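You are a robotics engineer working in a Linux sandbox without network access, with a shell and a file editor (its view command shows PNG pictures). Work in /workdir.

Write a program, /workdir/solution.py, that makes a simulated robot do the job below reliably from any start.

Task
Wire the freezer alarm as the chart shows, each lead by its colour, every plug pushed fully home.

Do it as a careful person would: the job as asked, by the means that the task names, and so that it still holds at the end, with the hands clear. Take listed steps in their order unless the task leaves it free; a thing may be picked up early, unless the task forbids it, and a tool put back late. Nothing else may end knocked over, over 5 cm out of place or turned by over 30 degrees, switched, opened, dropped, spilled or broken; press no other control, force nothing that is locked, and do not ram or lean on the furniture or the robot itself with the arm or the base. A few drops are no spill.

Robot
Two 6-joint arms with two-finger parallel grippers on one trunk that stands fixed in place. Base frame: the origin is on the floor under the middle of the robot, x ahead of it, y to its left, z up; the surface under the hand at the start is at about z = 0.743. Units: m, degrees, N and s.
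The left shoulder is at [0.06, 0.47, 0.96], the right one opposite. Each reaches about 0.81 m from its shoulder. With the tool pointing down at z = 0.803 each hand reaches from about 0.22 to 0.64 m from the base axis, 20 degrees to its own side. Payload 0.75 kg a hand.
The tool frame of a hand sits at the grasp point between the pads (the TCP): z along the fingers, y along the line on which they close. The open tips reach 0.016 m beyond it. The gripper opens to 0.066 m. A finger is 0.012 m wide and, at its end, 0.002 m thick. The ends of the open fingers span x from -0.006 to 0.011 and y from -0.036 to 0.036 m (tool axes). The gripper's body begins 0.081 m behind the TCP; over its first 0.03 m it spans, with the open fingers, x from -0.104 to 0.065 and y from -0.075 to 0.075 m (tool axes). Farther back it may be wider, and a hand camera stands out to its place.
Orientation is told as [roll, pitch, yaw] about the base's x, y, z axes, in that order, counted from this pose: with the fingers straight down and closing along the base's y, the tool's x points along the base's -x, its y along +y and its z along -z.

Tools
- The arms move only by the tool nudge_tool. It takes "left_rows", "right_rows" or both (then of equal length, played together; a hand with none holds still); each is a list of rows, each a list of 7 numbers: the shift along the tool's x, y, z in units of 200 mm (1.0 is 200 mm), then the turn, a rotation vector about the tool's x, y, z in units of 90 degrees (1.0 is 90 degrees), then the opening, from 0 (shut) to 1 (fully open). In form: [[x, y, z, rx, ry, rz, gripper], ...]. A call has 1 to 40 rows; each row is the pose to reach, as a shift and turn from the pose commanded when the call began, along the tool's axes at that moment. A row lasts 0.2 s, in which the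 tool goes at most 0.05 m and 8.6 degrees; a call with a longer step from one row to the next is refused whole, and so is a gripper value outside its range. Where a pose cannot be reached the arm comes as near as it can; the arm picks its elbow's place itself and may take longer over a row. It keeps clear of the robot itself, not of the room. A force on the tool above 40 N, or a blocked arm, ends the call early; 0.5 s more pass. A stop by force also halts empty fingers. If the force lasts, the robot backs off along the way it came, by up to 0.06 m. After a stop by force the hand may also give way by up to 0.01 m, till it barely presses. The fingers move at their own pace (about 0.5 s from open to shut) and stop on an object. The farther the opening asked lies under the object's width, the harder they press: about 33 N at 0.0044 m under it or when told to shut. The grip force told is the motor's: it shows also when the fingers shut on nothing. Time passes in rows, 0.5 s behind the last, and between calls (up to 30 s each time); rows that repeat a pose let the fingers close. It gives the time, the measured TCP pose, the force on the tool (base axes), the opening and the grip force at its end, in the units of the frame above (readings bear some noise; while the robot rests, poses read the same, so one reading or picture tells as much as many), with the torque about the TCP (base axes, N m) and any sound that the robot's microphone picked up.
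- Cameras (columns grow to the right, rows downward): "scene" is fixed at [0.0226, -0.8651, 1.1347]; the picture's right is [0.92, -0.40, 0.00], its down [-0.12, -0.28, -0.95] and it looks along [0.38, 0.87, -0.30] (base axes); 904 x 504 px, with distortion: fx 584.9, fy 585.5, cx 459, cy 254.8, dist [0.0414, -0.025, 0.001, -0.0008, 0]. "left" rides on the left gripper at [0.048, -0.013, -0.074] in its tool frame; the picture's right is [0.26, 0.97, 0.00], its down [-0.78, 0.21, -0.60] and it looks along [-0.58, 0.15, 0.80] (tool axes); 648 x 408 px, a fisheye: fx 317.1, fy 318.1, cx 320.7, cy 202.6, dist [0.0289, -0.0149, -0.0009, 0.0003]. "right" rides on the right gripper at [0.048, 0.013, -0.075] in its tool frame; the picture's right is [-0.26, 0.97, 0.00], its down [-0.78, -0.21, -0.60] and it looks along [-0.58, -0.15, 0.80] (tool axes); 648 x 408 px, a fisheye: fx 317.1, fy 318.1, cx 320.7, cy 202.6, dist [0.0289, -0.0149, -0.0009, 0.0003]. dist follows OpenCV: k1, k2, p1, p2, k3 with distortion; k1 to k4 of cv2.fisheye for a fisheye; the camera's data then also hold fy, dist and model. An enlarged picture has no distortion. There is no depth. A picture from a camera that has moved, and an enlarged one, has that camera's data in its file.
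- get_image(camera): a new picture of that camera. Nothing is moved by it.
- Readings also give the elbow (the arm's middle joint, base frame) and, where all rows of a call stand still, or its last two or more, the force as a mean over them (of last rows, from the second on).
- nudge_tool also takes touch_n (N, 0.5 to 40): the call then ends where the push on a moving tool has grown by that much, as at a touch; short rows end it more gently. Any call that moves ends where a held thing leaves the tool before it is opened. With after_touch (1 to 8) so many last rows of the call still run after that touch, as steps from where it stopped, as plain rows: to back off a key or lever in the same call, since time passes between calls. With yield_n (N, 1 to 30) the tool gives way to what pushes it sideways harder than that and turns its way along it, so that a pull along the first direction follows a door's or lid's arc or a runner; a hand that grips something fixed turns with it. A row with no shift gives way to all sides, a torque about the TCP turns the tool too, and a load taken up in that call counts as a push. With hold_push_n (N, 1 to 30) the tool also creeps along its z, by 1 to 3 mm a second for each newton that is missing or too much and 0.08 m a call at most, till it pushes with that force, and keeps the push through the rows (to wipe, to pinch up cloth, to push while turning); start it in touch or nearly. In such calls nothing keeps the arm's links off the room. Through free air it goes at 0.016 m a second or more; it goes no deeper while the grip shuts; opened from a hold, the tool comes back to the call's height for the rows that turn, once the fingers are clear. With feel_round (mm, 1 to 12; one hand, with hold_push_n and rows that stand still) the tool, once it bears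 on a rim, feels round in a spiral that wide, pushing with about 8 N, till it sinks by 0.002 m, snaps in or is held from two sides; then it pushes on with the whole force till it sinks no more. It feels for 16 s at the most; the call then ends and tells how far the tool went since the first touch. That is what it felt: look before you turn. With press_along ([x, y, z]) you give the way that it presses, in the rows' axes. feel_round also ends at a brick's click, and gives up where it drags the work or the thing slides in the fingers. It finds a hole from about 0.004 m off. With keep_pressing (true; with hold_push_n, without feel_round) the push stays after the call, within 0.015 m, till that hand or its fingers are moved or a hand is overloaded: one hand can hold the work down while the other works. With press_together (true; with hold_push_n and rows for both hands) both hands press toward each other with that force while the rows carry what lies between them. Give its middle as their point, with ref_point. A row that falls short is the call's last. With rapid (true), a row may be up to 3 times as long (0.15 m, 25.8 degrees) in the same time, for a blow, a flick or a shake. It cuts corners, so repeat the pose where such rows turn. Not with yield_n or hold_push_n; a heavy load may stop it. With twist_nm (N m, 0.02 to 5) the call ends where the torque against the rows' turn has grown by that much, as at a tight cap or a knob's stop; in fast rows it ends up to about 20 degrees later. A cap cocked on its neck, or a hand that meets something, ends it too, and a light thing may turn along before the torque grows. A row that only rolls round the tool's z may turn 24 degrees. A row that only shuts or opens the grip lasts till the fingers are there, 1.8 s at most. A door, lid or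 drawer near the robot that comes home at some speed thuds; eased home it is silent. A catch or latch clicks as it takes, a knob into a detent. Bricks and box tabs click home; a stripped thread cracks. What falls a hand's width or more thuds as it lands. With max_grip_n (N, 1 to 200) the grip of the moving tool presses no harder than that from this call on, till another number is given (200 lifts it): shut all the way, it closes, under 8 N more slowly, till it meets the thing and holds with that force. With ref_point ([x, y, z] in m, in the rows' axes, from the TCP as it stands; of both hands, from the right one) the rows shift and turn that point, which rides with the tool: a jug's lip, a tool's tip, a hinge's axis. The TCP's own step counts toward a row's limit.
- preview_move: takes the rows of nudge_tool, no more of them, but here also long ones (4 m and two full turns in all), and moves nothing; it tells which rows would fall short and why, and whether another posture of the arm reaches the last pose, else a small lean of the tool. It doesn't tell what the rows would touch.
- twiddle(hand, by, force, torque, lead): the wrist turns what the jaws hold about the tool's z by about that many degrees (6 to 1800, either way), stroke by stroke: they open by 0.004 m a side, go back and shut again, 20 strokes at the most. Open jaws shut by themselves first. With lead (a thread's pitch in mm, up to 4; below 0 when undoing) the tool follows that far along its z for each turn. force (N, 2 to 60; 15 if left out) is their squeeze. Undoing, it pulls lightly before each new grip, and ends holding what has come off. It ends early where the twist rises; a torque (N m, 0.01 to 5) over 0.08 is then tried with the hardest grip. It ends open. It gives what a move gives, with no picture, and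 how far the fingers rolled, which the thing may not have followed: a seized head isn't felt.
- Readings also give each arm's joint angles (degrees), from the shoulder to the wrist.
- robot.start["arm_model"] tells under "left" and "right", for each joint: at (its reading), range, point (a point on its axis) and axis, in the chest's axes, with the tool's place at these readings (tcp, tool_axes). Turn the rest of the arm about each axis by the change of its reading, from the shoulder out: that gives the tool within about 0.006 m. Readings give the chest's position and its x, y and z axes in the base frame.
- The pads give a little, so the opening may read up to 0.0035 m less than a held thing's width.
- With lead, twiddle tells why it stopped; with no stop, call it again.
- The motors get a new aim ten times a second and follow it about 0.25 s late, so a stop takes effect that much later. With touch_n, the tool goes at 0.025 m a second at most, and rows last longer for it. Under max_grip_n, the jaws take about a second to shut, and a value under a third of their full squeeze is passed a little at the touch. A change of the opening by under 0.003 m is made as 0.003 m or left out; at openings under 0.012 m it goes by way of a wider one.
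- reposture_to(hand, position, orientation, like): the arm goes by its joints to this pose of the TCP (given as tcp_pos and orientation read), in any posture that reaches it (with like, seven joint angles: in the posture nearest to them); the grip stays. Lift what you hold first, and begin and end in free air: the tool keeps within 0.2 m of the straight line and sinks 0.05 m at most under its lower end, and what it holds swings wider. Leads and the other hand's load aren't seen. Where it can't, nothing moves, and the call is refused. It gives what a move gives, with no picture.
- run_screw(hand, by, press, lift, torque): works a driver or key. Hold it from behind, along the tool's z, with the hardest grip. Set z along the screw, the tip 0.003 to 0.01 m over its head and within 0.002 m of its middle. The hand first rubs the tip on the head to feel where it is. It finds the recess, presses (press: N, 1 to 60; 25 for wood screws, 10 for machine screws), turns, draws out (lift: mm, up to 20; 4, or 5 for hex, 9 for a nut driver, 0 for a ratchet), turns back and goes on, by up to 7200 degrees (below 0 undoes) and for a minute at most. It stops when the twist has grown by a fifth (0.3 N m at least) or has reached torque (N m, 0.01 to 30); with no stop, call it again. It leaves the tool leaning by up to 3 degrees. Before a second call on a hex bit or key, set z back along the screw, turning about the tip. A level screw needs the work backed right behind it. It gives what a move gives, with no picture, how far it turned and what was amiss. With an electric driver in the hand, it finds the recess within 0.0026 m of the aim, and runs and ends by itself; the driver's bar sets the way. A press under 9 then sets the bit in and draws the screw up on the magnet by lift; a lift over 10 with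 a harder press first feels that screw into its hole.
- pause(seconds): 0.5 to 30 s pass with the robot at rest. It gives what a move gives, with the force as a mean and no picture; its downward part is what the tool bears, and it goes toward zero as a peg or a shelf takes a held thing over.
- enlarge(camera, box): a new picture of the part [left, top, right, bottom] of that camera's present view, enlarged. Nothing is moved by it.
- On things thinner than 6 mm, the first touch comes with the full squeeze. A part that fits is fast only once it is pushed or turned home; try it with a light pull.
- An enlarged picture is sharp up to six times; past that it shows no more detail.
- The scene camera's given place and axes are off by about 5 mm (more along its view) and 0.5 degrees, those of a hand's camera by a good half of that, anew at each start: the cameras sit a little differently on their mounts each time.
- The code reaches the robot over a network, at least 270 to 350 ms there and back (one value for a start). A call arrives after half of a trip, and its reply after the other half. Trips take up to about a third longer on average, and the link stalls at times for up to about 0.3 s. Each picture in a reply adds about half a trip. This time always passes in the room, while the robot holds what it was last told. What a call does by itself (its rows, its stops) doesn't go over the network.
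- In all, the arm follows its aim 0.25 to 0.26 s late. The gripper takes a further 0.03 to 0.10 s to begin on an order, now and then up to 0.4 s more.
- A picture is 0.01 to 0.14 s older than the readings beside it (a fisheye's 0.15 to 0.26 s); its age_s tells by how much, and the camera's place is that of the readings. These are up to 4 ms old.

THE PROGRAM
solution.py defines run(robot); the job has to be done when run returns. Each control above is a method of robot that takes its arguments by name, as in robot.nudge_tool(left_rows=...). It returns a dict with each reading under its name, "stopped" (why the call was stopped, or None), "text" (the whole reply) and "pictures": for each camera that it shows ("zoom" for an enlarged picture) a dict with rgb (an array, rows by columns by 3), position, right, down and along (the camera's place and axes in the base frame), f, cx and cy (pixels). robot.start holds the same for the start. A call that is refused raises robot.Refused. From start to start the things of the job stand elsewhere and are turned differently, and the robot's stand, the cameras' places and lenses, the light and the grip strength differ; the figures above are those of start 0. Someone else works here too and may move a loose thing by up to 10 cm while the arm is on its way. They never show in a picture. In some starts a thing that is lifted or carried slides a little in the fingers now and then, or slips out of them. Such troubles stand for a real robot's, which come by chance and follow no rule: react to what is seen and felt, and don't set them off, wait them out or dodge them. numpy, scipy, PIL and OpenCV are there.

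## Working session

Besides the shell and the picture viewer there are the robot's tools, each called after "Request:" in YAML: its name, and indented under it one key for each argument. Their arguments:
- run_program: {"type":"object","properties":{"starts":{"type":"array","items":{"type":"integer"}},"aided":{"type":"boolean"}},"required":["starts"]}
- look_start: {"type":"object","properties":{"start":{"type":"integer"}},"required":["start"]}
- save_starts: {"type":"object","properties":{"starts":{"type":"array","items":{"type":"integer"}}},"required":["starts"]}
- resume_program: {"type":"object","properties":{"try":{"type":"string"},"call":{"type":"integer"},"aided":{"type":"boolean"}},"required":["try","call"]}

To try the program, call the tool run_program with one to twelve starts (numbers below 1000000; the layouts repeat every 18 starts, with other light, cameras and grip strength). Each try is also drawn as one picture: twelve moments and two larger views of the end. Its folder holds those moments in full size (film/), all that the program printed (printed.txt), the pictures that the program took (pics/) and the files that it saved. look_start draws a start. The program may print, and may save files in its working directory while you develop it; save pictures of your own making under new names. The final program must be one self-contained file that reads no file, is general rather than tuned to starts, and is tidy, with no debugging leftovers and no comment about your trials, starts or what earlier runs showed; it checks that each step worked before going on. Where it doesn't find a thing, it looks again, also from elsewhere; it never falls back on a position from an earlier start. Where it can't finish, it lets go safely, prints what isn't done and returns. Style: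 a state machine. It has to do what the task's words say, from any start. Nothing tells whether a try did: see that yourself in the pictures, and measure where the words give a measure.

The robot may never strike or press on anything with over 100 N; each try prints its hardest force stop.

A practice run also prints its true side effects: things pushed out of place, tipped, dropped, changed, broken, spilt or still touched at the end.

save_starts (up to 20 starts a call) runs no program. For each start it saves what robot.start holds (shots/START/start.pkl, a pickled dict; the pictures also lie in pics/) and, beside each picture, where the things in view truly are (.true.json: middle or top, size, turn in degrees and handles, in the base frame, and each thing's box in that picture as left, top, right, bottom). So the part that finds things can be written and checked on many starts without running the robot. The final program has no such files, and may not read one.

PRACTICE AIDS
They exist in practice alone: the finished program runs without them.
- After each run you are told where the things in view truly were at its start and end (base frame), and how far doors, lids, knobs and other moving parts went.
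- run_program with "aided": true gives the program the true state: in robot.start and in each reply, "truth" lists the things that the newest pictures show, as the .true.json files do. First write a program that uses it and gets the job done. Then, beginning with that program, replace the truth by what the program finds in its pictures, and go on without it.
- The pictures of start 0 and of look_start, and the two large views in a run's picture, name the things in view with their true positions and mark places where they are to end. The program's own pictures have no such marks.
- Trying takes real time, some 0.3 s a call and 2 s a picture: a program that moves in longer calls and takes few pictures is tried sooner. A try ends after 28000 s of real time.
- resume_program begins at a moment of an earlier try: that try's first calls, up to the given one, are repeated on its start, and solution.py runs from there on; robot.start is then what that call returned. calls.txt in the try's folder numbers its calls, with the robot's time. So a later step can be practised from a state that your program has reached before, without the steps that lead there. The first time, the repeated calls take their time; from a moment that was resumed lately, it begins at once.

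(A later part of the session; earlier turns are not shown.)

```bash
cd /workdir/src; wc s6_wiring.py; head -c 29000 s6_wiring.py
```

```text
  496  2513 23525 s6_wiring.py
# ---------------------------------------------------------------------------------------------
# The state machine
# ---------------------------------------------------------------------------------------------

class Wiring:
    """Each state is a method that returns the next state, or raises a Setback.

    survey -> read_chart -> scan -> choose -> grasp -> lay_down -> scan
                             |                  '-> carry -> align -> push -> release -> check
                             '-> inspect -> check or finish             '-> back_off -> carry
    check -> scan, or regrip -> push where a gap is left. A Setback leads to recover -> scan.
    """

    MOST_SETBACKS = 60
    MOST_TRIES = 12
    MOST_REGRIPS = 4
    MOST_PUSH = 30.0
    MOST_GAP = 0.8
    # Views of the labels for the left arm: y, yaw, tilt and distance.
    LABEL_VIEWS = ((250, 0, 35, 320), (70, -25, 32, 260), (360, 35, 30, 220), (200, -55, 35, 210),
                   (220, 55, 35, 210), (90, 0, 25, 190), (330, -30, 22, 190))
    # The steps toward a socket: where the pin's tip goes, and the share of its error made good.
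    APPROACH = ((-17, 0.9), (-14, 0.8), (-11.5, 0.7), (-9, 0.7), (-6.5, 0.7), (-4, 0.7),
                (-1.8, 0.7), (2.5, 0.8))
    AIM_OFFSETS = ((0, 0), (0, 0), (0, 1.3), (0, -1.3), (1.3, 0), (-1.3, 0))

    def __init__(self, robot):
        self.robot = robot
        self.arms = [Arm(robot, name) for name in ("left", "right")]
        self.scene_gains = white_balance(Picture(robot.start["pictures"]["scene"]))
        self.wiring = {}
        self.gaps = {}
        self.checked = set()
        self.tries, self.regrips, self.setbacks = Counter(), Counter(), Counter()
        self.views, self.plugs, self.mirages = [], {}, []
        self.job = self.held = None
        self.roll = self.misses = self.touch = self.searches = 0

    def run(self):
        state = self.survey
        state = restore(self) or state  # DEV
        while state is not None:
            note_state(self, state)  # DEV
            try:
                state = state()
            except (Setback, self.robot.Refused) as trouble:
                print(f"{state.__name__}: {trouble}")
                state = self.after_setback(state)

    def after_setback(self, state):
        self.setbacks[state.__name__] += 1
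        if state == self.finish:
            return None
        if sum(self.setbacks.values()) > self.MOST_SETBACKS:
            return self.finish
        if state in (self.survey, self.read_chart):
            return state if self.setbacks[state.__name__] < 6 else self.finish
        return self.recover

    # ----- Moves that several states share -----

    def rise(self, arm):
        """Lifts the hand to the height at which it can cross the table."""
        x, y, z = arm.pose[:3, 3]
        if z < TRANSIT_Z - 12:
            arm.travel(frame(arm.pose[:3, :3], (min(x, -55), y, TRANSIT_Z)), 20)
        arm.drop_anchor()
        arm.settle_command()

    def cross_to(self, arm, pose):
        """Goes up, across and down to a pose."""
        self.rise(arm)
        x, y, z = pose[:3, 3]
        if z < TRANSIT_Z - 12:
            arm.travel(frame(pose[:3, :3], (min(x, -55), y, TRANSIT_Z)))
        arm.travel(pose, 20 if z < TRANSIT_Z else 40)

    def park(self, arm, y=420.0):
        pose = invert(arm.board) @ shift(280, y * arm.side, 1040) @ attitude(0, 5)
        if np.linalg.norm(pose[:3, 3] - arm.pose[:3, 3]) > 25:
            self.cross_to(arm, pose)

    def make_way_for(self, arm):
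        for other in self.arms:
            if other is not arm:
                self.park(other)

    def scene(self, pixels=None):
        """A picture from the scene camera, enlarged round these pixels if any are given."""
        if pixels is None:
            data = self.robot.get_image(camera="scene")["pictures"]["scene"]
        else:
            size = np.array(self.robot.start["pictures"]["scene"]["rgb"].shape[1::-1])
            low = np.clip(pixels.min(0), 0, size - 80)
            box = [int(value) for value in (*low, *np.clip(pixels.max(0), low + 80, size))]
            data = self.robot.enlarge(camera="scene", box=box)["pictures"]["zoom"]
        return Picture(data, self.scene_gains)

    def plug_pose(self):
        return self.job.arm.pose @ self.held

    def pin_tip(self):
        """Where the tip of the held plug's pin is, counted from the socket's mouth."""
        return apply(invert(self.job.socket.mouth) @ self.plug_pose(), (self.job.socket.depth, 0, 0))

    def look_at_plug(self, arm, pose, margin, socket=None):
        points = apply(pose, fill((-42, -9, -7), (6, 9, 7), 50))
        if socket is not None:
            points = np.vstack([points, grid((0,), socket.y + np.array((-25, 25)), (-5, 36))])
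        return arm.look_at(points, margin)

    def measure_held(self, picture):
        """Finds how the plug sits in the fingers."""
        arm = self.job.arm
        if arm.width < 4:
            self.held = None
            raise Setback("the fingers hold no plug")
        x, _, z = self.held[:3, 0]
        square = held_pose(frame(np.outer(unit(np.array([x, 0, z])), (1, 0, 0)),
                                 self.held[:3, 3] * (1, 0, 1)))
        pose = fit_plug(picture, self.wiring[self.job.socket], arm.pose @ square, 7,
                        within((5, 0.7, 3), (0.1, 12, 1.5)), pitches=(-16, -8, 0, 8, 16))
        self.held = held_pose(invert(arm.pose) @ pose)
        note("held: tips at", apply(invert(self.held), (0, 0, TIP_Z)), "tilt", np.degrees(np.arcsin(self.held[2, 0])), "width", arm.width)  # DEV

    def take_bearing(self, picture, plug_pose):
        """Anchors the arm's pose to the labels by the socket, as far as the plug leaves them free."""
        arm, labels = self.job.arm, copy.deepcopy(picture)
        labels.hide(apply(plug_pose, np.vstack(PlugOutline.SOLIDS)))
        arm.drop_anchor()
        labels.pose = arm.pose @ arm.mount
        arm.anchor(fit_labels(labels, self.job.socket.y, 6, within(0.3, 0.1)))
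        picture.pose = arm.pose @ arm.mount

    def measure_at_socket(self):
        """Finds the held plug and the socket's labels in one picture."""
        picture = self.look_at_plug(self.job.arm, self.plug_pose(), 14, self.job.socket)
        before = self.pin_tip()  # DEV
        self.measure_held(picture)
        self.take_bearing(picture, self.plug_pose())
        note("TIP", self.pin_tip(), "was", before, "angles", to_vector(upright(self.plug_pose()))[4:])  # DEV

    def tip_at(self, x, y=0.0, z=0.0):
        """The tool's pose that puts the pin's tip here, counted from the socket's mouth."""
        socket = self.job.socket
        return socket.mouth @ shift(x - socket.depth, y, z) @ turn("x", self.roll) @ invert(self.held)

    def firmly_held(self):
        along, _, height = apply(invert(self.held), (0, 0, TIP_Z))
        return -22 < along < -6 and height < 0.8 and 9 < self.job.arm.width < 13.5

    # ----- States -----

    def survey(self):
        """Finds the board and teaches each arm where it truly is."""
        attempt = self.setbacks["survey"]
        for arm in self.arms:
            arm.expect_board(np.eye(4))
            arm.settle_command()
            arm.opening = VIEW_OPENING
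            arm.travel(shift(250, (190 + 40 * (attempt % 3)) * arm.side, 1030) @ attitude(0, 35))
        board = guess_board([self.scene(), *(arm.look() for arm in self.arms)])
        for arm in self.arms:
            arm.expect_board(board)
        for arm in self.arms:
            self.make_way_for(arm)
            arm.travel(shift(-250, (250 + 40 * attempt) * arm.side, 150) @ attitude())
            ends = apply(arm.pose, grid((-10, 10), (-28, 28), (0, TIP_Z)))
            arm.mount = fit_fingers(arm.look_at(ends, 15), arm.mount, arm.width)
            for y, yaw, tilt, distance in self.LABEL_VIEWS:
                target = np.array([0, y * arm.side, 15])
                pose = view_pose(arm, target, yaw * arm.side, tilt, distance)
                if strain(arm, pose) < np.inf:
                    doubt = (60, 35, 20)[min(len(arm.sightings), 2)]
                    arm.travel(pose, 40)
                    picture = arm.look_at(target + grid((0,), (-130, 130), (-20, 40)), doubt)
                    arm.calibrate(fit_labels(picture, target[1], doubt, within(doubt, doubt / 12)))
            if len(arm.sightings) < 3:
                raise Setback(f"the {arm.name} hand saw too few labels")
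        return self.read_chart

    def read_chart(self):
        attempt = self.setbacks["read_chart"]
        for arm in self.arms:
            self.park(arm, (170, 300, 420)[attempt % 3])
        to_board = invert(self.arms[0].board)
        whole = Picture(self.robot.start["pictures"]["scene"])
        whole.pose = to_board @ whole.pose
        wide = self.scene(whole.pixels(grid((150, 330), (-300, 300), (50, 300))))
        wide.pose = to_board @ wide.pose
        _, ends = find_bars(wide)
        lefts, rights = ends[::2], ends[1::2]
        rim = np.vstack([2 * lefts - rights, 2.3 * rights - 1.3 * lefts])
        rim += 0.3 * np.tile(lefts - lefts.mean(0), (2, 1))
        rays = np.c_[(rim - wide.centre) / wide.focal, np.ones(len(rim))]
        close = self.scene(whole.pixels(apply(wide.pose, 1000 * rays)))
        close.pose = to_board @ close.pose
        self.wiring = read_wiring(close)
        for colour in LEAD_COLOURS:
            print(f"The {colour} lead joins", " and ".join(map(str, self.sockets_of(colour))))
        return self.scan

    def sockets_of(self, colour):
        return [socket for socket in SOCKETS if self.wiring[socket] == colour]

    def empty_sockets(self, colour):
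        return [socket for socket in self.sockets_of(colour) if socket not in self.gaps]

    def scan(self):
        """Looks over the table for loose plugs, from other places after a fruitless look."""
        self.job = self.held = None
        if len(self.gaps) == len(SOCKETS):
            return self.inspect
        stations = ((250, 0, 210), (430, 0, 150), (110, -25, 150), (300, 40, 150), (330, -45, 150))
        y, yaw, z = stations[self.searches]
        if not self.searches:
            self.views = []
        for arm in self.arms:
            self.rise(arm)
        for arm in sorted(self.arms, key=lambda arm: arm.side * arm.pose[1, 3]):
            arm.opening = FULL_OPENING
            if self.searches:
                self.make_way_for(arm)
            for tilt in (0, 22):
                pose = shift(-260, y * arm.side, z) @ attitude(yaw * arm.side, tilt)
                if arm.reaches(pose):
                    arm.travel(pose, 40)
                    picture = arm.look()
                    for socket in self.gaps:
                        picture.hide(apply(socket.mouth, fill((-48, -9, -9), (0, 9, 9), 50)))
                    self.views.append(TableView(picture))
        self.plugs = {}
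        for colour in LEAD_COLOURS:
            wanted, found = len(self.empty_sockets(colour)), []
            seen = [plug for view in self.views if wanted for plug in view.plugs(colour)]
            for plug, mirage in itertools.product(seen, self.mirages):
                if mirage.colour == colour and np.linalg.norm(plug.middle - mirage.middle) < 30:
                    plug.score -= 0.25
            seen = [plug for plug in seen if plug.score > 0.95 - 0.08 * self.searches]
            for plug in sorted(seen, key=lambda plug: -plug.score):
                if all(np.linalg.norm(plug.middle - other.middle) > 40 for other in found):
                    found.append(plug)
            self.plugs[colour] = sorted(found[:wanted], key=lambda plug: -plug.middle[1])
            if found: note(colour, *[f"({p.middle[0]:.0f},{p.middle[1]:.0f}) {heading(p.pose):.0f}deg s{p.score:.2f};" for p in found])  # DEV
        draw_table(self)  # DEV
        return self.choose

    def pairs(self):
        """Each loose plug that is in sight, with the socket that it is to go into."""
        for colour, plugs in self.plugs.items():
            sockets = self.empty_sockets(colour)
            if len(plugs) == 1 and heading(plugs[0].pose) < 0:
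                sockets.reverse()
            yield from zip(plugs, sockets)

    def urgency(self, plug, socket):
        """Low for a lead that is half done or near the board, and for the end that pulls it."""
        others = [other for other in self.plugs[plug.colour] if other is not plug]
        rank = 150 * max(0, self.tries[socket] - 2)
        if len(self.empty_sockets(plug.colour)) == 1 or self.tries[socket]:
            return rank - 100
        if not others:
            return rank + 400
        slack = (np.linalg.norm(plug.middle - others[0].middle)
                 - np.linalg.norm((-60, socket.y, PLUG_Z) - others[0].middle))
        return rank - max(plug.middle[0], others[0].middle[0]) + slack / 20

    def spots_for(self, plug, socket):
        """Places to lay a plug down that its lead can reach."""
        cords = np.vstack([np.zeros((0, 3)), *(view.cords(plug.colour) for view in self.views)])
        fixed = self.gaps.keys() & self.sockets_of(plug.colour)
        tether = apply(fixed.pop().mouth, (-40, 0, 0)) if fixed else None
        return free_spots(plug, socket, cords, tether)

    def choose(self):
        """Picks the next plug, and the arm and grip for it."""
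        for plug, socket in sorted(self.pairs(), key=lambda pair: self.urgency(*pair)):
            if self.tries[socket] >= self.MOST_TRIES:
                continue
            jobs = list(filter(None, (direct_job(arm, plug, socket) for arm in self.arms)))
            for job in jobs:
                job.cost += 60 * (self.tries[socket] % 3 == 2)
            if all(job.cost > 40 for job in jobs):
                jobs += filter(None, [moving_job(self.arms, plug, socket, self.spots_for(plug, socket))])
            if jobs:
                self.job = min(jobs, key=lambda job: job.cost)
                self.tries[socket] += 1
                self.searches = self.misses = self.touch = 0
                self.checked.clear()
                note_job(self.job)  # DEV
                return self.grasp
        self.searches = (self.searches + 1) % 5
        if self.searches:
            return self.scan
        if self.mirages:
            self.mirages = []
            return self.scan
        return self.inspect

    def grasp(self):
        """Closes in on the plug by sight, grips it and lifts it off the table."""
        arm, plug, grip = self.job.arm, self.job.plug, self.job.grip
        self.make_way_for(arm)
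        arm.opening = GRASP_OPENING + 5
        self.cross_to(arm, plug.pose @ grip @ shift(z=-HOVER))
        lying = within((15, 15, 8), (0.1, 5, 15))
        self.mirages.append(plug)
        plug.pose = upright(fit_plug(self.look_at_plug(arm, plug.pose, 50), plug.colour, plug.pose,
                                     25, lying, yaws=(-14, -7, 0, 7, 14)))
        self.mirages.pop()
        if strain(arm, plug.pose @ grip) == np.inf:
            raise Setback(f"the {plug.colour} plug lies too awkwardly for this grip")
        arm.travel(plug.pose @ grip @ shift(z=-22), 12)
        plug.pose = upright(fit_plug(self.look_at_plug(arm, plug.pose, 25), plug.colour, plug.pose,
                                     6, lying))
        arm.opening = GRASP_OPENING
        for back in (13, 6, 0):
            arm.steer(plug.pose @ grip @ shift(z=-back))
            note("  descend", back, to_vector(invert(plug.pose @ grip @ shift(z=-back)) @ arm.pose), "plug z", plug.middle[2] - PLUG_Z)  # DEV
        arm.grip(0)
        self.held = held_pose(invert(grip))
        arm.travel(arm.pose @ shift(z=-30), 8)
        self.measure_held(self.look_at_plug(arm, self.plug_pose(), 25))
        if self.job.spot is not None:
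            return self.lay_down
        if not self.firmly_held():
            raise Setback(f"the {plug.colour} plug sits badly in the fingers")
        return self.carry

    def lay_down(self):
        """Lays the held plug on its spot on the table."""
        arm = self.job.arm
        pose = self.job.spot @ self.job.level_grip
        if np.linalg.norm(pose[:2, 3] - arm.pose[:2, 3]) > 30:
            self.cross_to(arm, shift(z=15) @ pose)
        arm.travel(shift(z=3) @ pose, 6)
        arm.grip(GRASP_OPENING + 3)
        self.held = None
        arm.travel(arm.pose @ shift(z=-35), 10)
        return self.scan

    def carry(self):
        """Brings the plug down in front of its socket."""
        arm = self.job.arm
        cost, self.roll = insertion_roll(arm, self.job.socket, self.held)
        if cost == np.inf:
            raise Setback("the plug cannot reach its socket as it is held")
        self.cross_to(arm, self.tip_at(-STAND_OFF - 20, z=25))
        arm.travel(self.tip_at(-STAND_OFF), 8)
        self.measure_at_socket()
        return self.align

    def align(self):
        """Steers the pin onto the socket's axis and into its mouth."""
        arm, socket = self.job.arm, self.job.socket
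        # The pictures tell distance least well, so a touch that seemed to come early or late
        # shifts the aim along the line of sight.
        sight = socket.mouth[:3, 3] - (arm.pose @ arm.mount)[:3, 3]
        aim = self.AIM_OFFSETS[self.misses] + self.touch * sight[1:] / sight[0]
        for x, gain in self.APPROACH:
            across = self.pin_tip()[1:]
            arm.steer(self.tip_at(x, *across + gain * (aim - across)),
                      apply(self.held, (socket.depth, 0, 0)), turning=x < -13)
            note("  step", x, self.pin_tip(), "aim", aim)  # DEV
            if x == -9:
                self.measure_at_socket()
                if not self.firmly_held():
                    raise Setback("the plug has slid in the fingers")
        self.measure_at_socket()
        return self.push

    def push(self):
        """Pushes straight on, harder and with a rocking whenever the plug stalls, past its snap."""
        arm, socket = self.job.arm, self.job.socket
        depth = self.pin_tip()[0]
        mouth = shift(-depth) @ arm.pose
        force, advance, since_snap = 2.0, np.inf, 0
        while force <= self.MOST_PUSH and since_snap < 3 and depth < socket.depth + 6:
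            pivot = apply(self.held, (socket.depth - np.clip(depth / 2, 0, 8), 0, 0))
            if force >= 6 and (advance < 0.6 or since_snap):
                arm.rock(shift(depth + 1) @ mouth, pivot, force)
            else:
                arm.press(shift(depth + 1) @ mouth, pivot, force)
            advance = self.pin_tip()[0] - depth
            depth += advance
            since_snap += since_snap > 0 or "snap" in arm.heard
            note("  push", force, self.pin_tip(), "F", arm.force, "w", arm.width, arm.heard)  # DEV
            if depth > 4:
                self.gaps[socket] = np.inf
            elif force >= (8 if depth < 2.5 else 16):
                return self.back_off
            force += 2.0 * (advance < 1.5)
            if arm.force > 35:
                break
        return self.release

    def back_off(self):
        """Draws back from a missed socket, to try again a little aside."""
        arm = self.job.arm
        self.gaps.pop(self.job.socket, None)
        arm.relax()
        self.measure_at_socket()
        self.touch = np.clip((self.touch + self.pin_tip()[0]) / 2, -1.5, 1.5)
        arm.travel(shift(-STAND_OFF) @ arm.pose, 6)
        self.misses += 1
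        if self.misses == len(self.AIM_OFFSETS):
            raise Setback(f"the pin does not find {self.job.socket}")
        return self.carry

    def release(self):
        """Lets go of the plug in its socket."""
        arm = self.job.arm
        self.held = None
        arm.relax()
        arm.grip(GRASP_OPENING + 9)
        arm.travel(arm.pose @ shift(z=-22), 8)
        return self.check

    def check(self):
        """Measures how far the plug stands proud of its socket."""
        arm, socket, colour = self.job.arm, self.job.socket, self.wiring[self.job.socket]
        self.checked.add(socket)
        picture = self.look_at_plug(arm, socket.mouth, 30, socket)
        self.take_bearing(picture, shift(-8) @ socket.mouth)
        if colour_share(picture, colour, shift(-5) @ socket.mouth) < 0.25:
            self.gaps.pop(socket, None)
            raise Setback(f"no plug is in {socket}")
        pose = fit_plug(picture, colour, shift(-2) @ socket.mouth, 9,
                        within((8, 0.1, 0.01), (0.1, 0.02, 1)))
        self.gaps[socket] = PLUG_SEATED_X - pose[0, 3]
        note("SEATED", socket, to_vector(invert(socket.mouth) @ pose))  # DEV
        if self.gaps[socket] > self.MOST_GAP and self.regrips[socket] < self.MOST_REGRIPS:
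            self.checked.remove(socket)
            self.regrips[socket] += 1
            if self.regrips[socket] != 2:
                return self.regrip
        return self.inspect if self.job.plug is None else self.scan

    def regrip(self):
        """Takes hold again of a plug that is not home."""
        arm, socket = self.job.arm, self.job.socket
        held = invert(grip_pose(30, 0, PLUG_MIDDLE - 3))
        _, roll = insertion_roll(arm, socket, held)
        goal = shift(-self.gaps[socket]) @ socket.mouth @ turn("x", roll) @ invert(held)
        arm.settle_command()
        for back in (14, 7, 2, 0):
            arm.steer(goal @ shift(z=-back))
        arm.grip(0)
        self.held = held
        self.measure_at_socket()
        return self.push

    def inspect(self):
        """Goes to the next plug that has not been looked at since a lead was last handled."""
        held = invert(grip_pose(30, 0, PLUG_MIDDLE))
        for socket in SOCKETS:
            if socket in self.gaps and socket not in self.checked:
                options = [(*insertion_roll(arm, socket, held), arm) for arm in self.arms]
                options.sort(key=lambda option: option[0])
                other_arm = self.regrips[socket] == 2 and options[1][0] < 30
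                cost, roll, arm = options[int(other_arm)]
                self.job = Job(socket, arm, cost, grip=invert(held))
                self.make_way_for(arm)
                arm.opening = GRASP_OPENING + 9
                self.cross_to(arm, socket.mouth @ turn("x", roll) @ invert(held) @ shift(z=-25))
                return self.check
        return self.finish

    def recover(self):
        """Lets go of whatever is held and clears the table for a new look."""
        job = self.job
        if self.held is not None and job.socket in self.gaps:
            return self.release
        if self.held is not None and job.spot is None:
            spots = self.spots_for(Plug(self.wiring[job.socket], self.plug_pose()), job.socket)
            job.spot = next((spot for spot in spots if strain(job.arm, spot @ job.level_grip) < 10), None)
            if job.spot is not None:
                return self.lay_down
        self.held = None
        for arm in self.arms:
            if arm.opening < GRASP_OPENING:
                arm.grip(GRASP_OPENING + 3)
            self.rise(arm)
        return self.scan

    def finish(self):
        """Takes both hands clear and tells what is left undone."""
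        undone = [str(socket) for socket in SOCKETS if self.gaps.get(socket, np.inf) > self.MOST_GAP]
        print(f"Not done: no plug is home in {', '.join(undone)}." if undone else "All plugs are home.")
        for arm in self.arms:
            arm.grip(VIEW_OPENING)
            self.park(arm)


def run(robot):
    Wiring(robot).run()
```

```bash
cd /workdir/src; sed -n 55,190p s3_vision.py
```

```text
    _, saturation, value = cv2.split(cv2.cvtColor(picture.rgb, cv2.COLOR_RGB2HSV))
    pale = (saturation < 0.35) & (value > 60) & (value < 245)
    grey = np.median(picture.rgb[pale], axis=0) if pale.any() else np.ones(3)
    return grey.mean() / grey


def colour_masks(rgb, names):
    hue, saturation, value = cv2.split(cv2.cvtColor(rgb, cv2.COLOR_RGB2HSV))
    masks = {}
    for name in names:
        low, high, least = COLOURS[name]
        masks[name] = np.float32(((hue - low) % 360 < high - low) & (saturation > least)
                                 & (saturation * value > 22))
    return masks


def guess_board(pictures):
    """A rough pose of the board in the base frame, from the colours of its parts."""
    patches = {
        "blue": np.vstack([fill((5, -411, 37), (80, -349, 37), 25),
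                           fill((0, -411, -25), (0, -349, 10), 25)]),
        "red": np.vstack([fill((4, -312, 43), (66, -248, 43), 25),
                          fill((0, -312, -25), (0, -248, 10), 25)]),
        "orange": fill((26, 352, 48), (42, 368, 60), 16),
        "wood": np.vstack([fill((-7, -430, -34), (-7, 415, -34), 40),
                           grid((10, 45, 80), (-430, 150, 295, 412), (-30,))]),
    }
    places = grid(np.arange(340, 660, 10), np.arange(-300, 301, 10), (TABLE_HEIGHT - TABLE_Z,))
    yaws = np.arange(-26, 27, 2)
    scores = np.zeros((len(yaws), len(places)))
    for picture in pictures:
        for name, mask in colour_masks(picture.rgb, patches).items():
            mask = cv2.GaussianBlur(mask, (0, 0), 2.5)
            for row, yaw in enumerate(yaws):
                points = places[:, None] + apply(turn("z", yaw), patches[name])
                scores[row] += sample(mask, picture.pixels(points)).mean(1)
    row, column = np.unravel_index(scores.argmax(), scores.shape)
    note("board guess", places[column], yaws[row], scores.max())  # DEV
    if scores.max() < 1.2:
        raise Setback("the board is not in sight")
    return shift(*places[column]) @ turn("z", yaws[row])


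# ---------------------------------------------------------------------------------------------
# Fitting outlines to pictures
# ---------------------------------------------------------------------------------------------

@dataclass
class Fit:
    """A pose in the camera's frame, with the share of its outline that the picture bears out."""
    pose: np.ndarray
    support: float
    weights: np.ndarray
    origin: np.ndarray = None


class Outline:
    """The edges of a known thing in a picture. A subclass gives the edges at a pose and an image,
    contrast, that rises along their normals."""

    def __init__(self, picture, contrast):
        self.picture = picture
        self.contrast = cv2.GaussianBlur(contrast, (0, 0), 0.8)

    def edges(self, pose):
        """Points in the thing's frame, their pixels and their normals in the picture."""
        raise NotImplementedError

    def flatten(self, pose, points, tangents, rising):
        pixels, ahead, aside = (self.picture.project(apply(pose, points + 0.1 * step))
                                for step in (0, tangents, rising))
        normals = unit(ahead - pixels)[:, ::-1] * (1, -1)
        return points, pixels, normals * np.sign((normals * (aside - pixels)).sum(1))[:, None]

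    def slopes(self, lines, reach):
        values = sample(self.contrast, lines)
        return values[:, 2:] - values[:, :-2]

    def search(self, poses, reach, blur):
        """These poses, each shifted across the view by up to reach pixels, the best first."""
        scale = min(1.0, 1.2 / blur)
        smooth = cv2.resize(cv2.GaussianBlur(self.contrast, (0, 0), blur), None, fx=scale, fy=scale)
        field = np.dstack([cv2.Sobel(smooth, cv2.CV_32F, *order) for order in ((1, 0), (0, 1))])
        field *= cv2.resize(self.picture.free, None, fx=scale, fy=scale)[..., None]
        strength = np.linalg.norm(field, axis=2, keepdims=True)
        field /= strength + 0.3 * np.percentile(strength, 99) + 1e-6
        pad, found = int(reach * scale) + 1, [(-np.inf, poses[0])]
        for pose in poses:
            _, pixels, normals = self.edges(pose)
            if len(pixels) < 20:
                continue
            cells = np.int32(np.round((pixels + 0.5) * scale - 0.5))
            corner, span = cells.min(0), np.ptp(cells, axis=0) + 1
            template = np.zeros((span[1], span[0], 2), np.float32)
            np.add.at(template, tuple((cells - corner).T[::-1]), normals)
            window = cv2.warpAffine(field, np.float32(np.c_[np.eye(2), pad - corner]),
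                                    tuple(int(side) for side in span + 2 * pad))
            _, score, _, place = cv2.minMaxLoc(cv2.matchTemplate(window, template, cv2.TM_CCORR))
            offset = (np.array(place) - pad) / scale / self.picture.focal * pose[2, 3]
            found.append((score / len(pixels), shift(*offset) @ pose))
        return [pose for _, pose in sorted(found, key=lambda entry: -entry[0])]

    def locate(self, pose, reach):
        """The edges in view, each moved to the strongest step within reach pixels, if any."""
        points, pixels, normals = self.edges(pose)
        seen = sample(self.picture.free, pixels) > 0.99
        if seen.sum() < 30:
            raise Setback("too little of the thing is in view")
        points, pixels, normals = points[seen], pixels[seen], normals[seen]
        along = np.arange(-reach - 1, reach + 1.01, 0.5)
        slopes = self.slopes(pixels[:, None] + normals[:, None] * along[:, None], reach)
        rows, peaks = np.arange(len(points)), slopes[:, 1:-1].argmax(1) + 1
        before, peak, after = (slopes[rows, peaks + step] for step in (-1, 0, 1))
        found = (peak >= np.maximum(before, after)) & (peak > 0.25 * np.percentile(peak, 85))
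        offsets = along[peaks + 1] + 0.25 * (before - after) / (before - 2 * peak + after - 1e-9)
        targets = pixels + normals * offsets[:, None]
        return points[found], targets[found], normals[found], len(points)

    def refine(self, pose, expected, trust, reaches):
        """Moves the outline onto the picture's edges; trust weighs in the expected pose."""
        for reach in reaches:
            points, targets, normals, count = self.locate(pose, reach)

            def misfit(trial):
                gaps = ((self.picture.project(apply(trial, points)) - targets) * normals).sum(1)
                return np.r_[gaps, trust @ to_vector(invert(expected) @ trial)]

            for _ in range(4):
                gaps = misfit(pose)
                slopes = np.column_stack([misfit(pose @ from_vector(step)) - gaps
                                          for step in 0.001 * np.eye(6)]) / 0.001
                weights = np.ones(len(gaps))
                spread = reach / 4
                weights[:len(points)] = 40 / count / (spread ** 2 + gaps[:len(points)] ** 2)
                information = slopes.T @ (slopes * weights[:, None]) + 1e-4 * np.eye(6)
                pose = pose @ from_vector(-np.linalg.solve(information, slopes.T @ (weights * gaps)))
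```

```bash
cd /workdir; python3 summ.py '025_*' | cut -c1-420
```

```text
== /workdir/runs/025_start0
#55 red [-109 -260] -100 -> BATTERY box right tilt 30 roll 0 along -13 cost 12 | held [-12.0 0.0 -3.3] t29.2 w 11.5 | in[0.3 0.1 -0.3] snap@9.5 18.0 [10.8 -0.0 0.2] F 20.9 S#97(0.8,0.,p0.)
#106 red [-61 47] 76 -> alarm's DC IN right tilt 30 roll -16 along -14 cost 40 | held [-13.6 0.1 3.0] t27.3 w 11.3 !!grasp: the red plug sits badly in the fingers
#133 red [-110 -98] 100 -> alarm's DC IN right tilt 30 roll 0 along -13 cost 9 | held [-15.0 0.1 0.4] t28.3 w 11.5 !!align: the plug has slid in the fingers
#171 red [-103 -75] 4 -> alarm's DC IN right tilt 12 roll 0 along -13 cost 40 SPOT [-96 -125] 0 | held [-12.2 0.0 -4.6] t11.5 w 11.5
#198 red [-93 -102] -12 -> alarm's DC IN right tilt 30 roll 0 along -13 cost 4 | held [-13.4 0.0 -2.2] t27.7 w 11.5 | in[2.4 -0.4 0.2] snap@12.4 18.0 [13.4 -0.5 -0.2] F 13.8 S#240(1.1,-0.,p-0.)
#249 purple [-103 72] 84 -> alarm's BELL right tilt 37 roll 0 along -13 cost 32 | held [-12.8 0.0 -2.6] t35.8 w 11.5 | in[3.0 -0.1 -0.4] snap@18.3 24.0 [18.9 0.0 -0.8] F 16.1 S#296(1.2,-0.,p-0.)
#305 purple [-88 -402] -60 -> BELL box right tilt 30 roll 0 along -13 cost 6 | held [-12.8 0.0 -3.3] t27.2 w 11.5 | in[0.9 -0.2 0.1] snap@14.0 26.0 [16.1 -0.5 0.9] F 23.0 S#352(0.7,0.,p0.)
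#361 yellow [-128 -50] -92 -> alarm's B left tilt 30 roll 0 along -13 cost 13 | held [-12.5 -0.2 -2.4] t27.6 w 11.5 | in[4.5 0.1 -0.0] snap@16.2 14.0 [16.6 0.5 -0.2] F 15.3 S#402(1.0,-0.,p-0.)
#411 yellow [-110 373] 76 -> WHITE FREEZER box left tilt 30 roll 0 along -13 cost 4 | held [-14.5 -0.2 -2.0] t28.4 w 11.5 | in[2.1 0.1 -0.5] snap@14.3 16.0 [16.2 0.7 0.5] F 14.6 S#452(1.1,0.,p-0.)
#461 orange [-155 374] 84 -> LAMP box left tilt 24 roll 0 along -13 cost 9 | held [-14.1 -0.2 -3.] t21.7 w 11.5 !!push: the left arm was stopped in row 1 (left hand): the held thing left the tool; the commanded pose is  | in[2.3 0.1 0.6] 30.0 [15.0 0.6 5.9] F 23.2 !!#507TIGHT PATH 0.0 S#509(-6.4,-0.,p-0.) REGRIP | in[7.6 0.1 0.5] snap@14.0 18.0 [15.5 -0.5 1.5] F 17.9 S#531(1.2,0.,p0.)
#540 orange [-230 -146] -92 -> alarm's LAMP right tilt 30 roll -8 along -14 cost 22 | held [-11.1 0.0 -1.7] t30.0 w 11.3 | in[3.0 -0.4 -0.5] snap@18.0 20.0 [19.2 -0.3 0.2] F 15.6 !!#582TIGHT PATH 0.5 S#584(0.9,-0.,p-0.)
#593 green [-171 95] 92 -> alarm's A left tilt 24 roll 0 along -13 cost 45 | held [-13.8 0.5 -3.6] t24.5 w 13.1 | in[1.9 0.2 0.5] snap@13.4 16.0 [16.4 -0.5 5.6] F 12.4 !!check: the green plug is not where it was expected
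#644 green [-169 -325] -84 -> BLACK FREEZER box right tilt 30 roll 0 along -13 cost 5 | held [-11.9 0.1 -3.1] t29.3 w 11.5 | in[0.7 -0.0 -0.6] snap@13.7 18.0 [15.6 -0.6 0.0] F 15.2 !!#685TIGHT PATH 2.8 S#687(0.7,0.,p0.)
#687 inspect S#692(1.1,0.,p0.)
#692 inspect S#696(0.8,0.,p-0.)
#696 inspect S#700(0.5,-0.,p-0.)
#700 inspect S#704(0.8,-0.,p-0.)
#704 inspect S#708(0.6,-0.,p-0.)
#708 inspect S#713(0.8,-0.,p-0.)
#713 inspect S#717(0.8,-0.,p-0.)
#717 inspect S#721(0.0,0.,p0.) REGRIP | in[12.2 0.0 0.9] 30.0 [20.2 -0.4 1.3] F 33.6 !!#746TIGHT PATH 0.4 S#748(0.7,0.,p0.)
#748 inspect S#752(-0.0,0.,p0.) REGRIP | in[8.7 -0.0 1.0] 30.0 [16.3 -0.6 2.2] F 23.5 !!#775TIGHT PATH 2.5 S#777(0.7,0.,p0.)
== /workdir/runs/025_start14
#49 purple [-47 93] 84 -> alarm's BELL right tilt 18 roll -24 along -14 cost 24 | held [-12.2 0.2 0.2] t18.9 w 11.2 !!align: the plug has slid in the fingers
#85 purple [-114 87] 36 -> alarm's BELL right tilt 24 roll 0 along -13 cost 7 | held [-12.3 0.2 -3.0] t23.1 w 11.6 | in[2.4 0.0 0.5] 30.0 [20.4 0.0 4.2] F 22.1 !!#131TIGHT PATH 1.1 S#133(-2.4,-0.,p0.) REGRIP | in[12.3 -0.2 -0.1] snap@17.1 20.0 [18.2 -0.3 -0.9] F 18.3 S#154(1.2,-0.,p-0.)
#161 purple [-111 -375] -92 -> BELL box right tilt 30 roll 0 along -13 cost 11 | held [-12.4 0.2 -3.0] t29.5 w 11.6 | in[1.3 -0. 0.3] snap@13.2 16.0 [14.7 -0.2 -0.2] F 17.0 S#203(0.8,0.,p-0.)
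#210 red [-160 -388] -84 -> BATTERY box right tilt 30 roll 0 along -13 cost 12 | held [-13.1 0.2 -2.4] t29.0 w 11.6 | in[-0.1 0.2 1.1] snap@9.5 16.0 [10.7 -0.7 -0.3] F 13.9 !!check: the red plug is not where it was expected
#261 red [-43 27] 68 -> alarm's DC IN right tilt 18 roll -24 along -14 cost 24 | held [-14.7 0.2 0.5] t15.6 w 11.6 !!align: the plug has slid in the fingers
#296 red [-104 -64] 12 -> alarm's DC IN right tilt 30 roll 0 along -13 cost 32 | held [-12.9 0.2 -2.6] t29.0 w 11.6 | in[2.6 -0.4 -0.] snap@18.8 26.0 [18.8 -0.2 3.2] F 22.8 !!#340TIGHT PATH 0.9 S#342(0.7,-0.,p-0.)
#349 orange [-96 405] 76 -> LAMP box left tilt 30 roll 0 along -13 cost 4 | held [-14.4 -0.3 -2.2] t26.9 w 11.6 | in[1.0 -0.3 0.1] snap@14.3 16.0 [16.2 0.4 0.9] F 17.8 S#391(1.0,0.,p0.)
#398 orange [-226 -156] -100 -> alarm's LAMP right tilt 30 roll -8 along -14 cost 12 | held [-13.4 0.2 -1.5] t28.8 w 11.6 | in[2.6 0.6 0.4] snap@15.7 18.0 [18.2 0.0 1.7] F 19.2 S#443(1.2,-0.,p-0.)
#450 yellow [-184 264] 100 -> WHITE FREEZER box left tilt 30 roll 0 along -13 cost 7 | held [-15.7 -0.3 -1.6] t26.4 w 11.6 | in[3.7 0.4 -0.4] snap@16.8 18.0 [17.6 0.2 -0.0] F 19.4 S#494(1.1,0.,p0.)
#501 green [-217 192] 92 -> alarm's A right tilt 30 roll 0 along -13 cost 8 | held [-10.8 0.2 -2.6] t30.0 w 11.6 | in[2.4 -0.1 0.7] snap@16.6 18.0 [17.2 -0.1 -0.3] F 13.3 S#547(1.3,-0.,p-0.)
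#554 green [-207 -307] -92 -> BLACK FREEZER box right tilt 18 roll 0 along -13 cost 12 | held [-11.0 0.2 -3.7] t20.9 w 11.6 | in[2.7 -0.4 0.4] 28.0 [20.0 -0.4 4.5] F 33.6 !!#600TIGHT PATH 0.0 S#602(-8.1,-0.,p-0.) REGRIP | in[5.2 0.0 0.4] snap@13.4 14.0 [14.8 0.3 1.7] F 15.0 S#622(0.5,0.,p0.)
#637 yellow [-138 -99] 108 -> alarm's B right tilt 30 roll 0 along -19 cost 12 | held [-25.4 -0.2 -1.4] t31.0 w 11.6 !!grasp: the yellow plug sits badly in the fingers
#664 yellow [-211 -11] 140 -> alarm's B right tilt 30 roll 0 along -13 cost 4 | held [-14.8 0.3 -1.4] t27.4 w 11.6 | in[2.2 -0.0 -0.6] snap@17.1 22.0 [19.3 0.1 0.6] F 18.3 S#712(1.1,0.,p0.)
#712 inspect S#717(1.2,0.,p0.)
#717 inspect S#721(0.9,0.,p0.)
#721 inspect S#726(0.7,-0.,p-0.)
#726 inspect S#730(0.7,-0.,p-0.)
#730 inspect S#734(0.8,-0.,p-0.)
#734 inspect S#738(-0.0,-0.,p-0.) REGRIP | in[10.4 -0.3 -0.1] 26.0 [16.2 -0.5 -0.5] F 22.4 S#761(1.3,-0.,p-0.)
#761 inspect S#765(0.3,0.,p0.)
#765 inspect S#769(0.1,0.,p0.) REGRIP | in[12.9 0.1 0.8] 26.0 [20.1 0.0 1.1] F 19.7 S#793(0.8,0.,p0.)
#793 inspect S#797(0.3,0.,p0.)
== /workdir/runs/025_start17
#55 purple [-109 -275] -92 -> BELL box right tilt 30 roll 0 along -13 cost 8 | held [-10.8 0.1 -3.1] t28.9 w 11.5 | in[0.7 1.2 -0.7] snap@13.0 16.0 [15.0 -0.6 0.5] F 18.3 S#98(0.8,0.,p0.)
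#107 purple [-95 141] 84 -> alarm's BELL right tilt 37 roll 0 along -13 cost 22 | held [-12.4 0.1 -2.7] t35.9 w 11.3 | in[3.2 0.1 -0.4] snap@15.7 14.0 [16. -1.2 -0.2] F 10.5 S#149(0.8,-0.,p-0.)
#158 yellow [-108 320] 84 -> WHITE FREEZER box left tilt 30 roll 0 along -13 cost 4 | held [-12.8 -0.1 -3.0] t27.7 w 11.3 | in[2.9 0.2 0.1] snap@13.0 10.0 [14.7 -0.4 0.6] F 13.9 S#198(0.9,0.,p-0.)
#207 yellow [-129 -105] -84 -> alarm's B left tilt 30 roll 0 along -13 cost 21 | held [-13.1 -0.1 -2.8] t26.8 w 11.3 | in[1.1 -0.5 -1.2] snap@14.8 20.0 [15.6 -1.5 0.7] F 22.5 S#251(1.0,0.,p0.)
#260 red [-150 -253] -84 -> BATTERY box right tilt 30 roll 0 along -13 cost 11 | held [-11.7 0.2 -2.9] t28.8 w 11.3 | in[0.6 0.8 -0.6] snap@9.9 16.0 [10.7 -1.0 0.7] F 14.5 S#302(0.5,0.,p0.)
#311 red [-205 39] 92 -> alarm's DC IN right tilt 30 roll 8 along -20 cost 22 | held [-18.3 0.3 -0.3] t29.0 w 11.3 | in[3.2 -0.8 -1.2] snap@13.4 18.0 [14.9 -1.1 -1.0] F 13.7 S#353(0.9,-0.,p-0.)
#362 orange [-144 376] 84 -> LAMP box left tilt 30 roll 0 along -13 cost 10 | held [-13.1 -0.1 -2.9] t28.7 w 11.5 | in[1.9 0.3 -0.6] snap@13.8 10.0 [14.6 -0.0 0.5] F 15.2 S#402(0.7,0.,p0.)
#411 orange [-229 -160] -92 -> alarm's LAMP right tilt 24 roll -16 along -20 cost 28 | held [-17.1 0.1 1.4] t22.8 w 11.2 !!grasp: the orange plug sits badly in the fingers
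#438 orange [-189 -125] -92 -> alarm's LAMP right tilt 30 roll 0 along -13 cost 7 | held [-11.8 0.1 -3.0] t30.0 w 11.5 | in[1.6 1.7 -0.6] snap@15.6 22.0 [16.5 -1.5 1.4] F 18.4 S#484(0.9,-0.,p-0.)
#493 green [-214 92] 84 -> alarm's A left tilt 24 roll 8 along -13 cost 14 | held [-13.9 -0.1 -2.1] t24.1 w 11.5 | in[2.8 -0.4 -1.3] snap@16.0 18.0 [17.0 -0.9 -1.2] F 20.9 S#535(0.9,-0.,p-0.)
#544 green [-221 -317] -92 -> BLACK FREEZER box right tilt 24 roll 0 along -13 cost 7 | held [-12.2 0.1 -3.6] t23.9 w 11.5 | in[2.6 0.2 -0.6] 30.0 [15.9 -1.5 1.1] F 31.8 S#593(-1.0,0.,p0.) REGRIP | in[11.7 -0. 0.4] snap@12.8 12.0 [14.5 -1.0 -0.0] F 14.1 S#609(0.6,0.,p0.)
#609 inspect S#614(0.9,0.,p-0.)
#614 inspect S#618(0.9,0.,p0.)
#618 inspect S#622(0.8,-0.,p-0.)
#622 inspect S#626(1.1,0.,p0.)
#626 inspect S#631(0.7,-0.,p-0.)
#631 inspect S#635(0.7,-0.,p-0.)
#635 inspect S#639(0.9,-0.,p-0.)
#639 inspect S#643(0.6,0.,p0.)
#643 inspect S#647(0.5,0.,p0.)
== /workdir/runs/025_start6
#55 purple [-37 90] 68 -> alarm's BELL left tilt 18 roll -24 along -14 cost 42 | held [-15.4 -0.2 0.5] t15.8 w 11.5 !!carry: too little of the thing is in view
#87 purple [-117 68] 44 -> alarm's BELL left tilt 30 roll 0 along -13 cost 22 | held [-12.3 -0.3 -2.9] t29.3 w 11.5 !!carry: too little of the thing is in view
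#119 purple [-116 18] 20 -> alarm's BELL right tilt 36 roll 0 along -13 cost 40 SPOT [-96 0] 0 | held [-12.8 0.1 -2.5] t36.9 w 11.8
#143 purple [-111 9] 12 -> alarm's BELL left tilt 30 roll 0 along -13 cost 21 | held [-13.2 -0.4 -2.5] t32.7 w 11.5 !!carry: too little of the thing is in view
#175 green [-47 -232] -92 -> BLACK FREEZER box right tilt 24 roll 16 along -14 cost 22 | held [-13.4 0.2 0.0] t26.7 w 11.5 !!align: the plug has slid in the fingers
#212 green [-111 -188] -20 -> BLACK FREEZER box right tilt 30 roll 0 along -13 cost 4 | held [-12.5 0.3 -2.3] t31.5 w 11.5 | in[-0.9 1.4 0.3] snap@12.6 18.0 [14.6 -0.4 0.1] F 16.3 S#256(1.1,0.,p0.)
#265 green [-98 230] 68 -> alarm's A left tilt 30 roll 0 along -13 cost 4 | held [-11.7 -0.2 -2.5] t29.6 w 11.5 !!carry: too little of the thing is in view
#297 green [-112 104] 4 -> alarm's A left tilt 30 roll 0 along -13 cost 4 | held [-10.9 -0.2 -2.5] t30.7 w 11.5 !!carry: too little of the thing is in view
#329 green [-112 103] 4 -> alarm's A left tilt 12 roll 0 along -13 cost 40 SPOT [-96 100] 0 | held [-12.5 -0.3 -3.8] t12.8 w 11.5
#353 green [-112 102] 12 -> alarm's A left tilt 30 roll 0 along -13 cost 4 | held [-10.7 -0.2 -2.5] t30.2 w 11.5 !!carry: too little of the thing is in view
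#385 purple [-115 -397] -84 -> BELL box right tilt 30 roll 0 along -13 cost 7 | held [-13.4 0.4 -1.7] t31.5 w 11.5 | in[-0.1 1.5 -0.5] snap@12.3 16.0 [15.4 -0.8 0.5] F 19.0 S#428(0.0,0.,p0.) REGRIP | in[12.7 0.0 0.9] 30.0 [21.9 -0.8 2.1] F 23.5 S#454(0.6,0.,p0.)
#463 yellow [-135 -77] -84 -> alarm's B left tilt 37 roll 0 along -13 cost 12 | held [-11.1 -0.3 -2.1] t36.1 w 11.2 !!carry: too little of the thing is in view
#495 yellow [-87 -47] -20 -> alarm's B left tilt 37 roll 0 along -13 cost 13 | held [-14.2 -0.4 -2.1] t35.5 w 11.5 !!carry: too little of the thing is in view
#527 yellow [-105 51] 44 -> alarm's B left tilt -12 roll -30 along -13 cost 39 SPOT [-117 82] 30 | held [-13.8 -0.4 0.6] t-6.1 w 11.5
#551 yellow [-127 71] 52 -> alarm's B left tilt 30 roll 0 along -13 cost 13 | held [-13.7 -0.3 -3.1] t28.1 w 11.5 !!carry: too little of the thing is in view
#583 yellow [-173 330] 84 -> WHITE FREEZER box left tilt 30 roll 0 along -13 cost 11 | held [-14.5 -0.2 -1.7] t28.4 w 11.5 | in[4.0 -0.0 -0.4] snap@15.4 22.0 [17.9 -0.7 1.1] F 20.4 S#629(1.6,0.,p0.)
#638 red [-155 -297] -84 -> BATTERY box right tilt 30 roll 0 along -13 cost 9 | held [-12.1 0.3 -2.0] t31.1 w 11.8 | in[-1.3 1.7 1.1] 8.0 [0.8 -0.2 2.4] F 11.4 | in[1.2 0.4 -0.4] snap@10.9 14.0 [11.3 -1.1 0.0] F 13.8 !!check: the red plug is not where it was expected
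#709 red [-248 35] 108 -> alarm's DC IN right tilt 30 roll 0 along -13 cost 21 | held [-5.6 0.2 0.9] t27.7 w 11.8 !!grasp: the red plug sits badly in the fingers
#737 red [-166 -27] 84 -> alarm's DC IN right tilt 30 roll 0 along -13 cost 6 | held [-9.3 0.2 -2.6] t31.8 w 11.5 | in[2.2 0.3 -0.6] snap@11.5 16.0 [11.9 -0.7 -0.4] F 15.4 S#779(1.2,-0.,p-0.)
#788 orange [-154 463] 76 -> LAMP box left tilt 30 roll 0 along -13 cost 8 | held [-14.3 -0.3 -2.5] t27.5 w 11.5 | in[1.1 0.4 -0.1] snap@13.9 16.0 [16.0 0.3 0.7] F 16.1 S#832(1.5,0.,p0.)
#841 orange [-262 -131] -100 -> alarm's LAMP right tilt 30 roll -16 along -14 cost 23 | held [-14.6 0.2 0.8] t28.2 w 11.2 !!grasp: the orange plug sits badly in the fingers
#865 orange [-230 -126] -84 -> alarm's LAMP right tilt 30 roll -8 along -14 cost 14 | held [-13.9 0.2 -0.7] t28.2 w 11.5 | in[3.0 0.9 0.3] snap@19.4 18.0 [20.4 -0.7 0.7] F 15.0 S#911(0.8,-0.,p-0.)
#920 yellow [-105 50] 20 -> alarm's B left tilt 30 roll 0 along -13 cost 7 | held [-14.1 -0.4 -3.0] t29.6 w 11.5 !!carry: too little of the thing is in view
```

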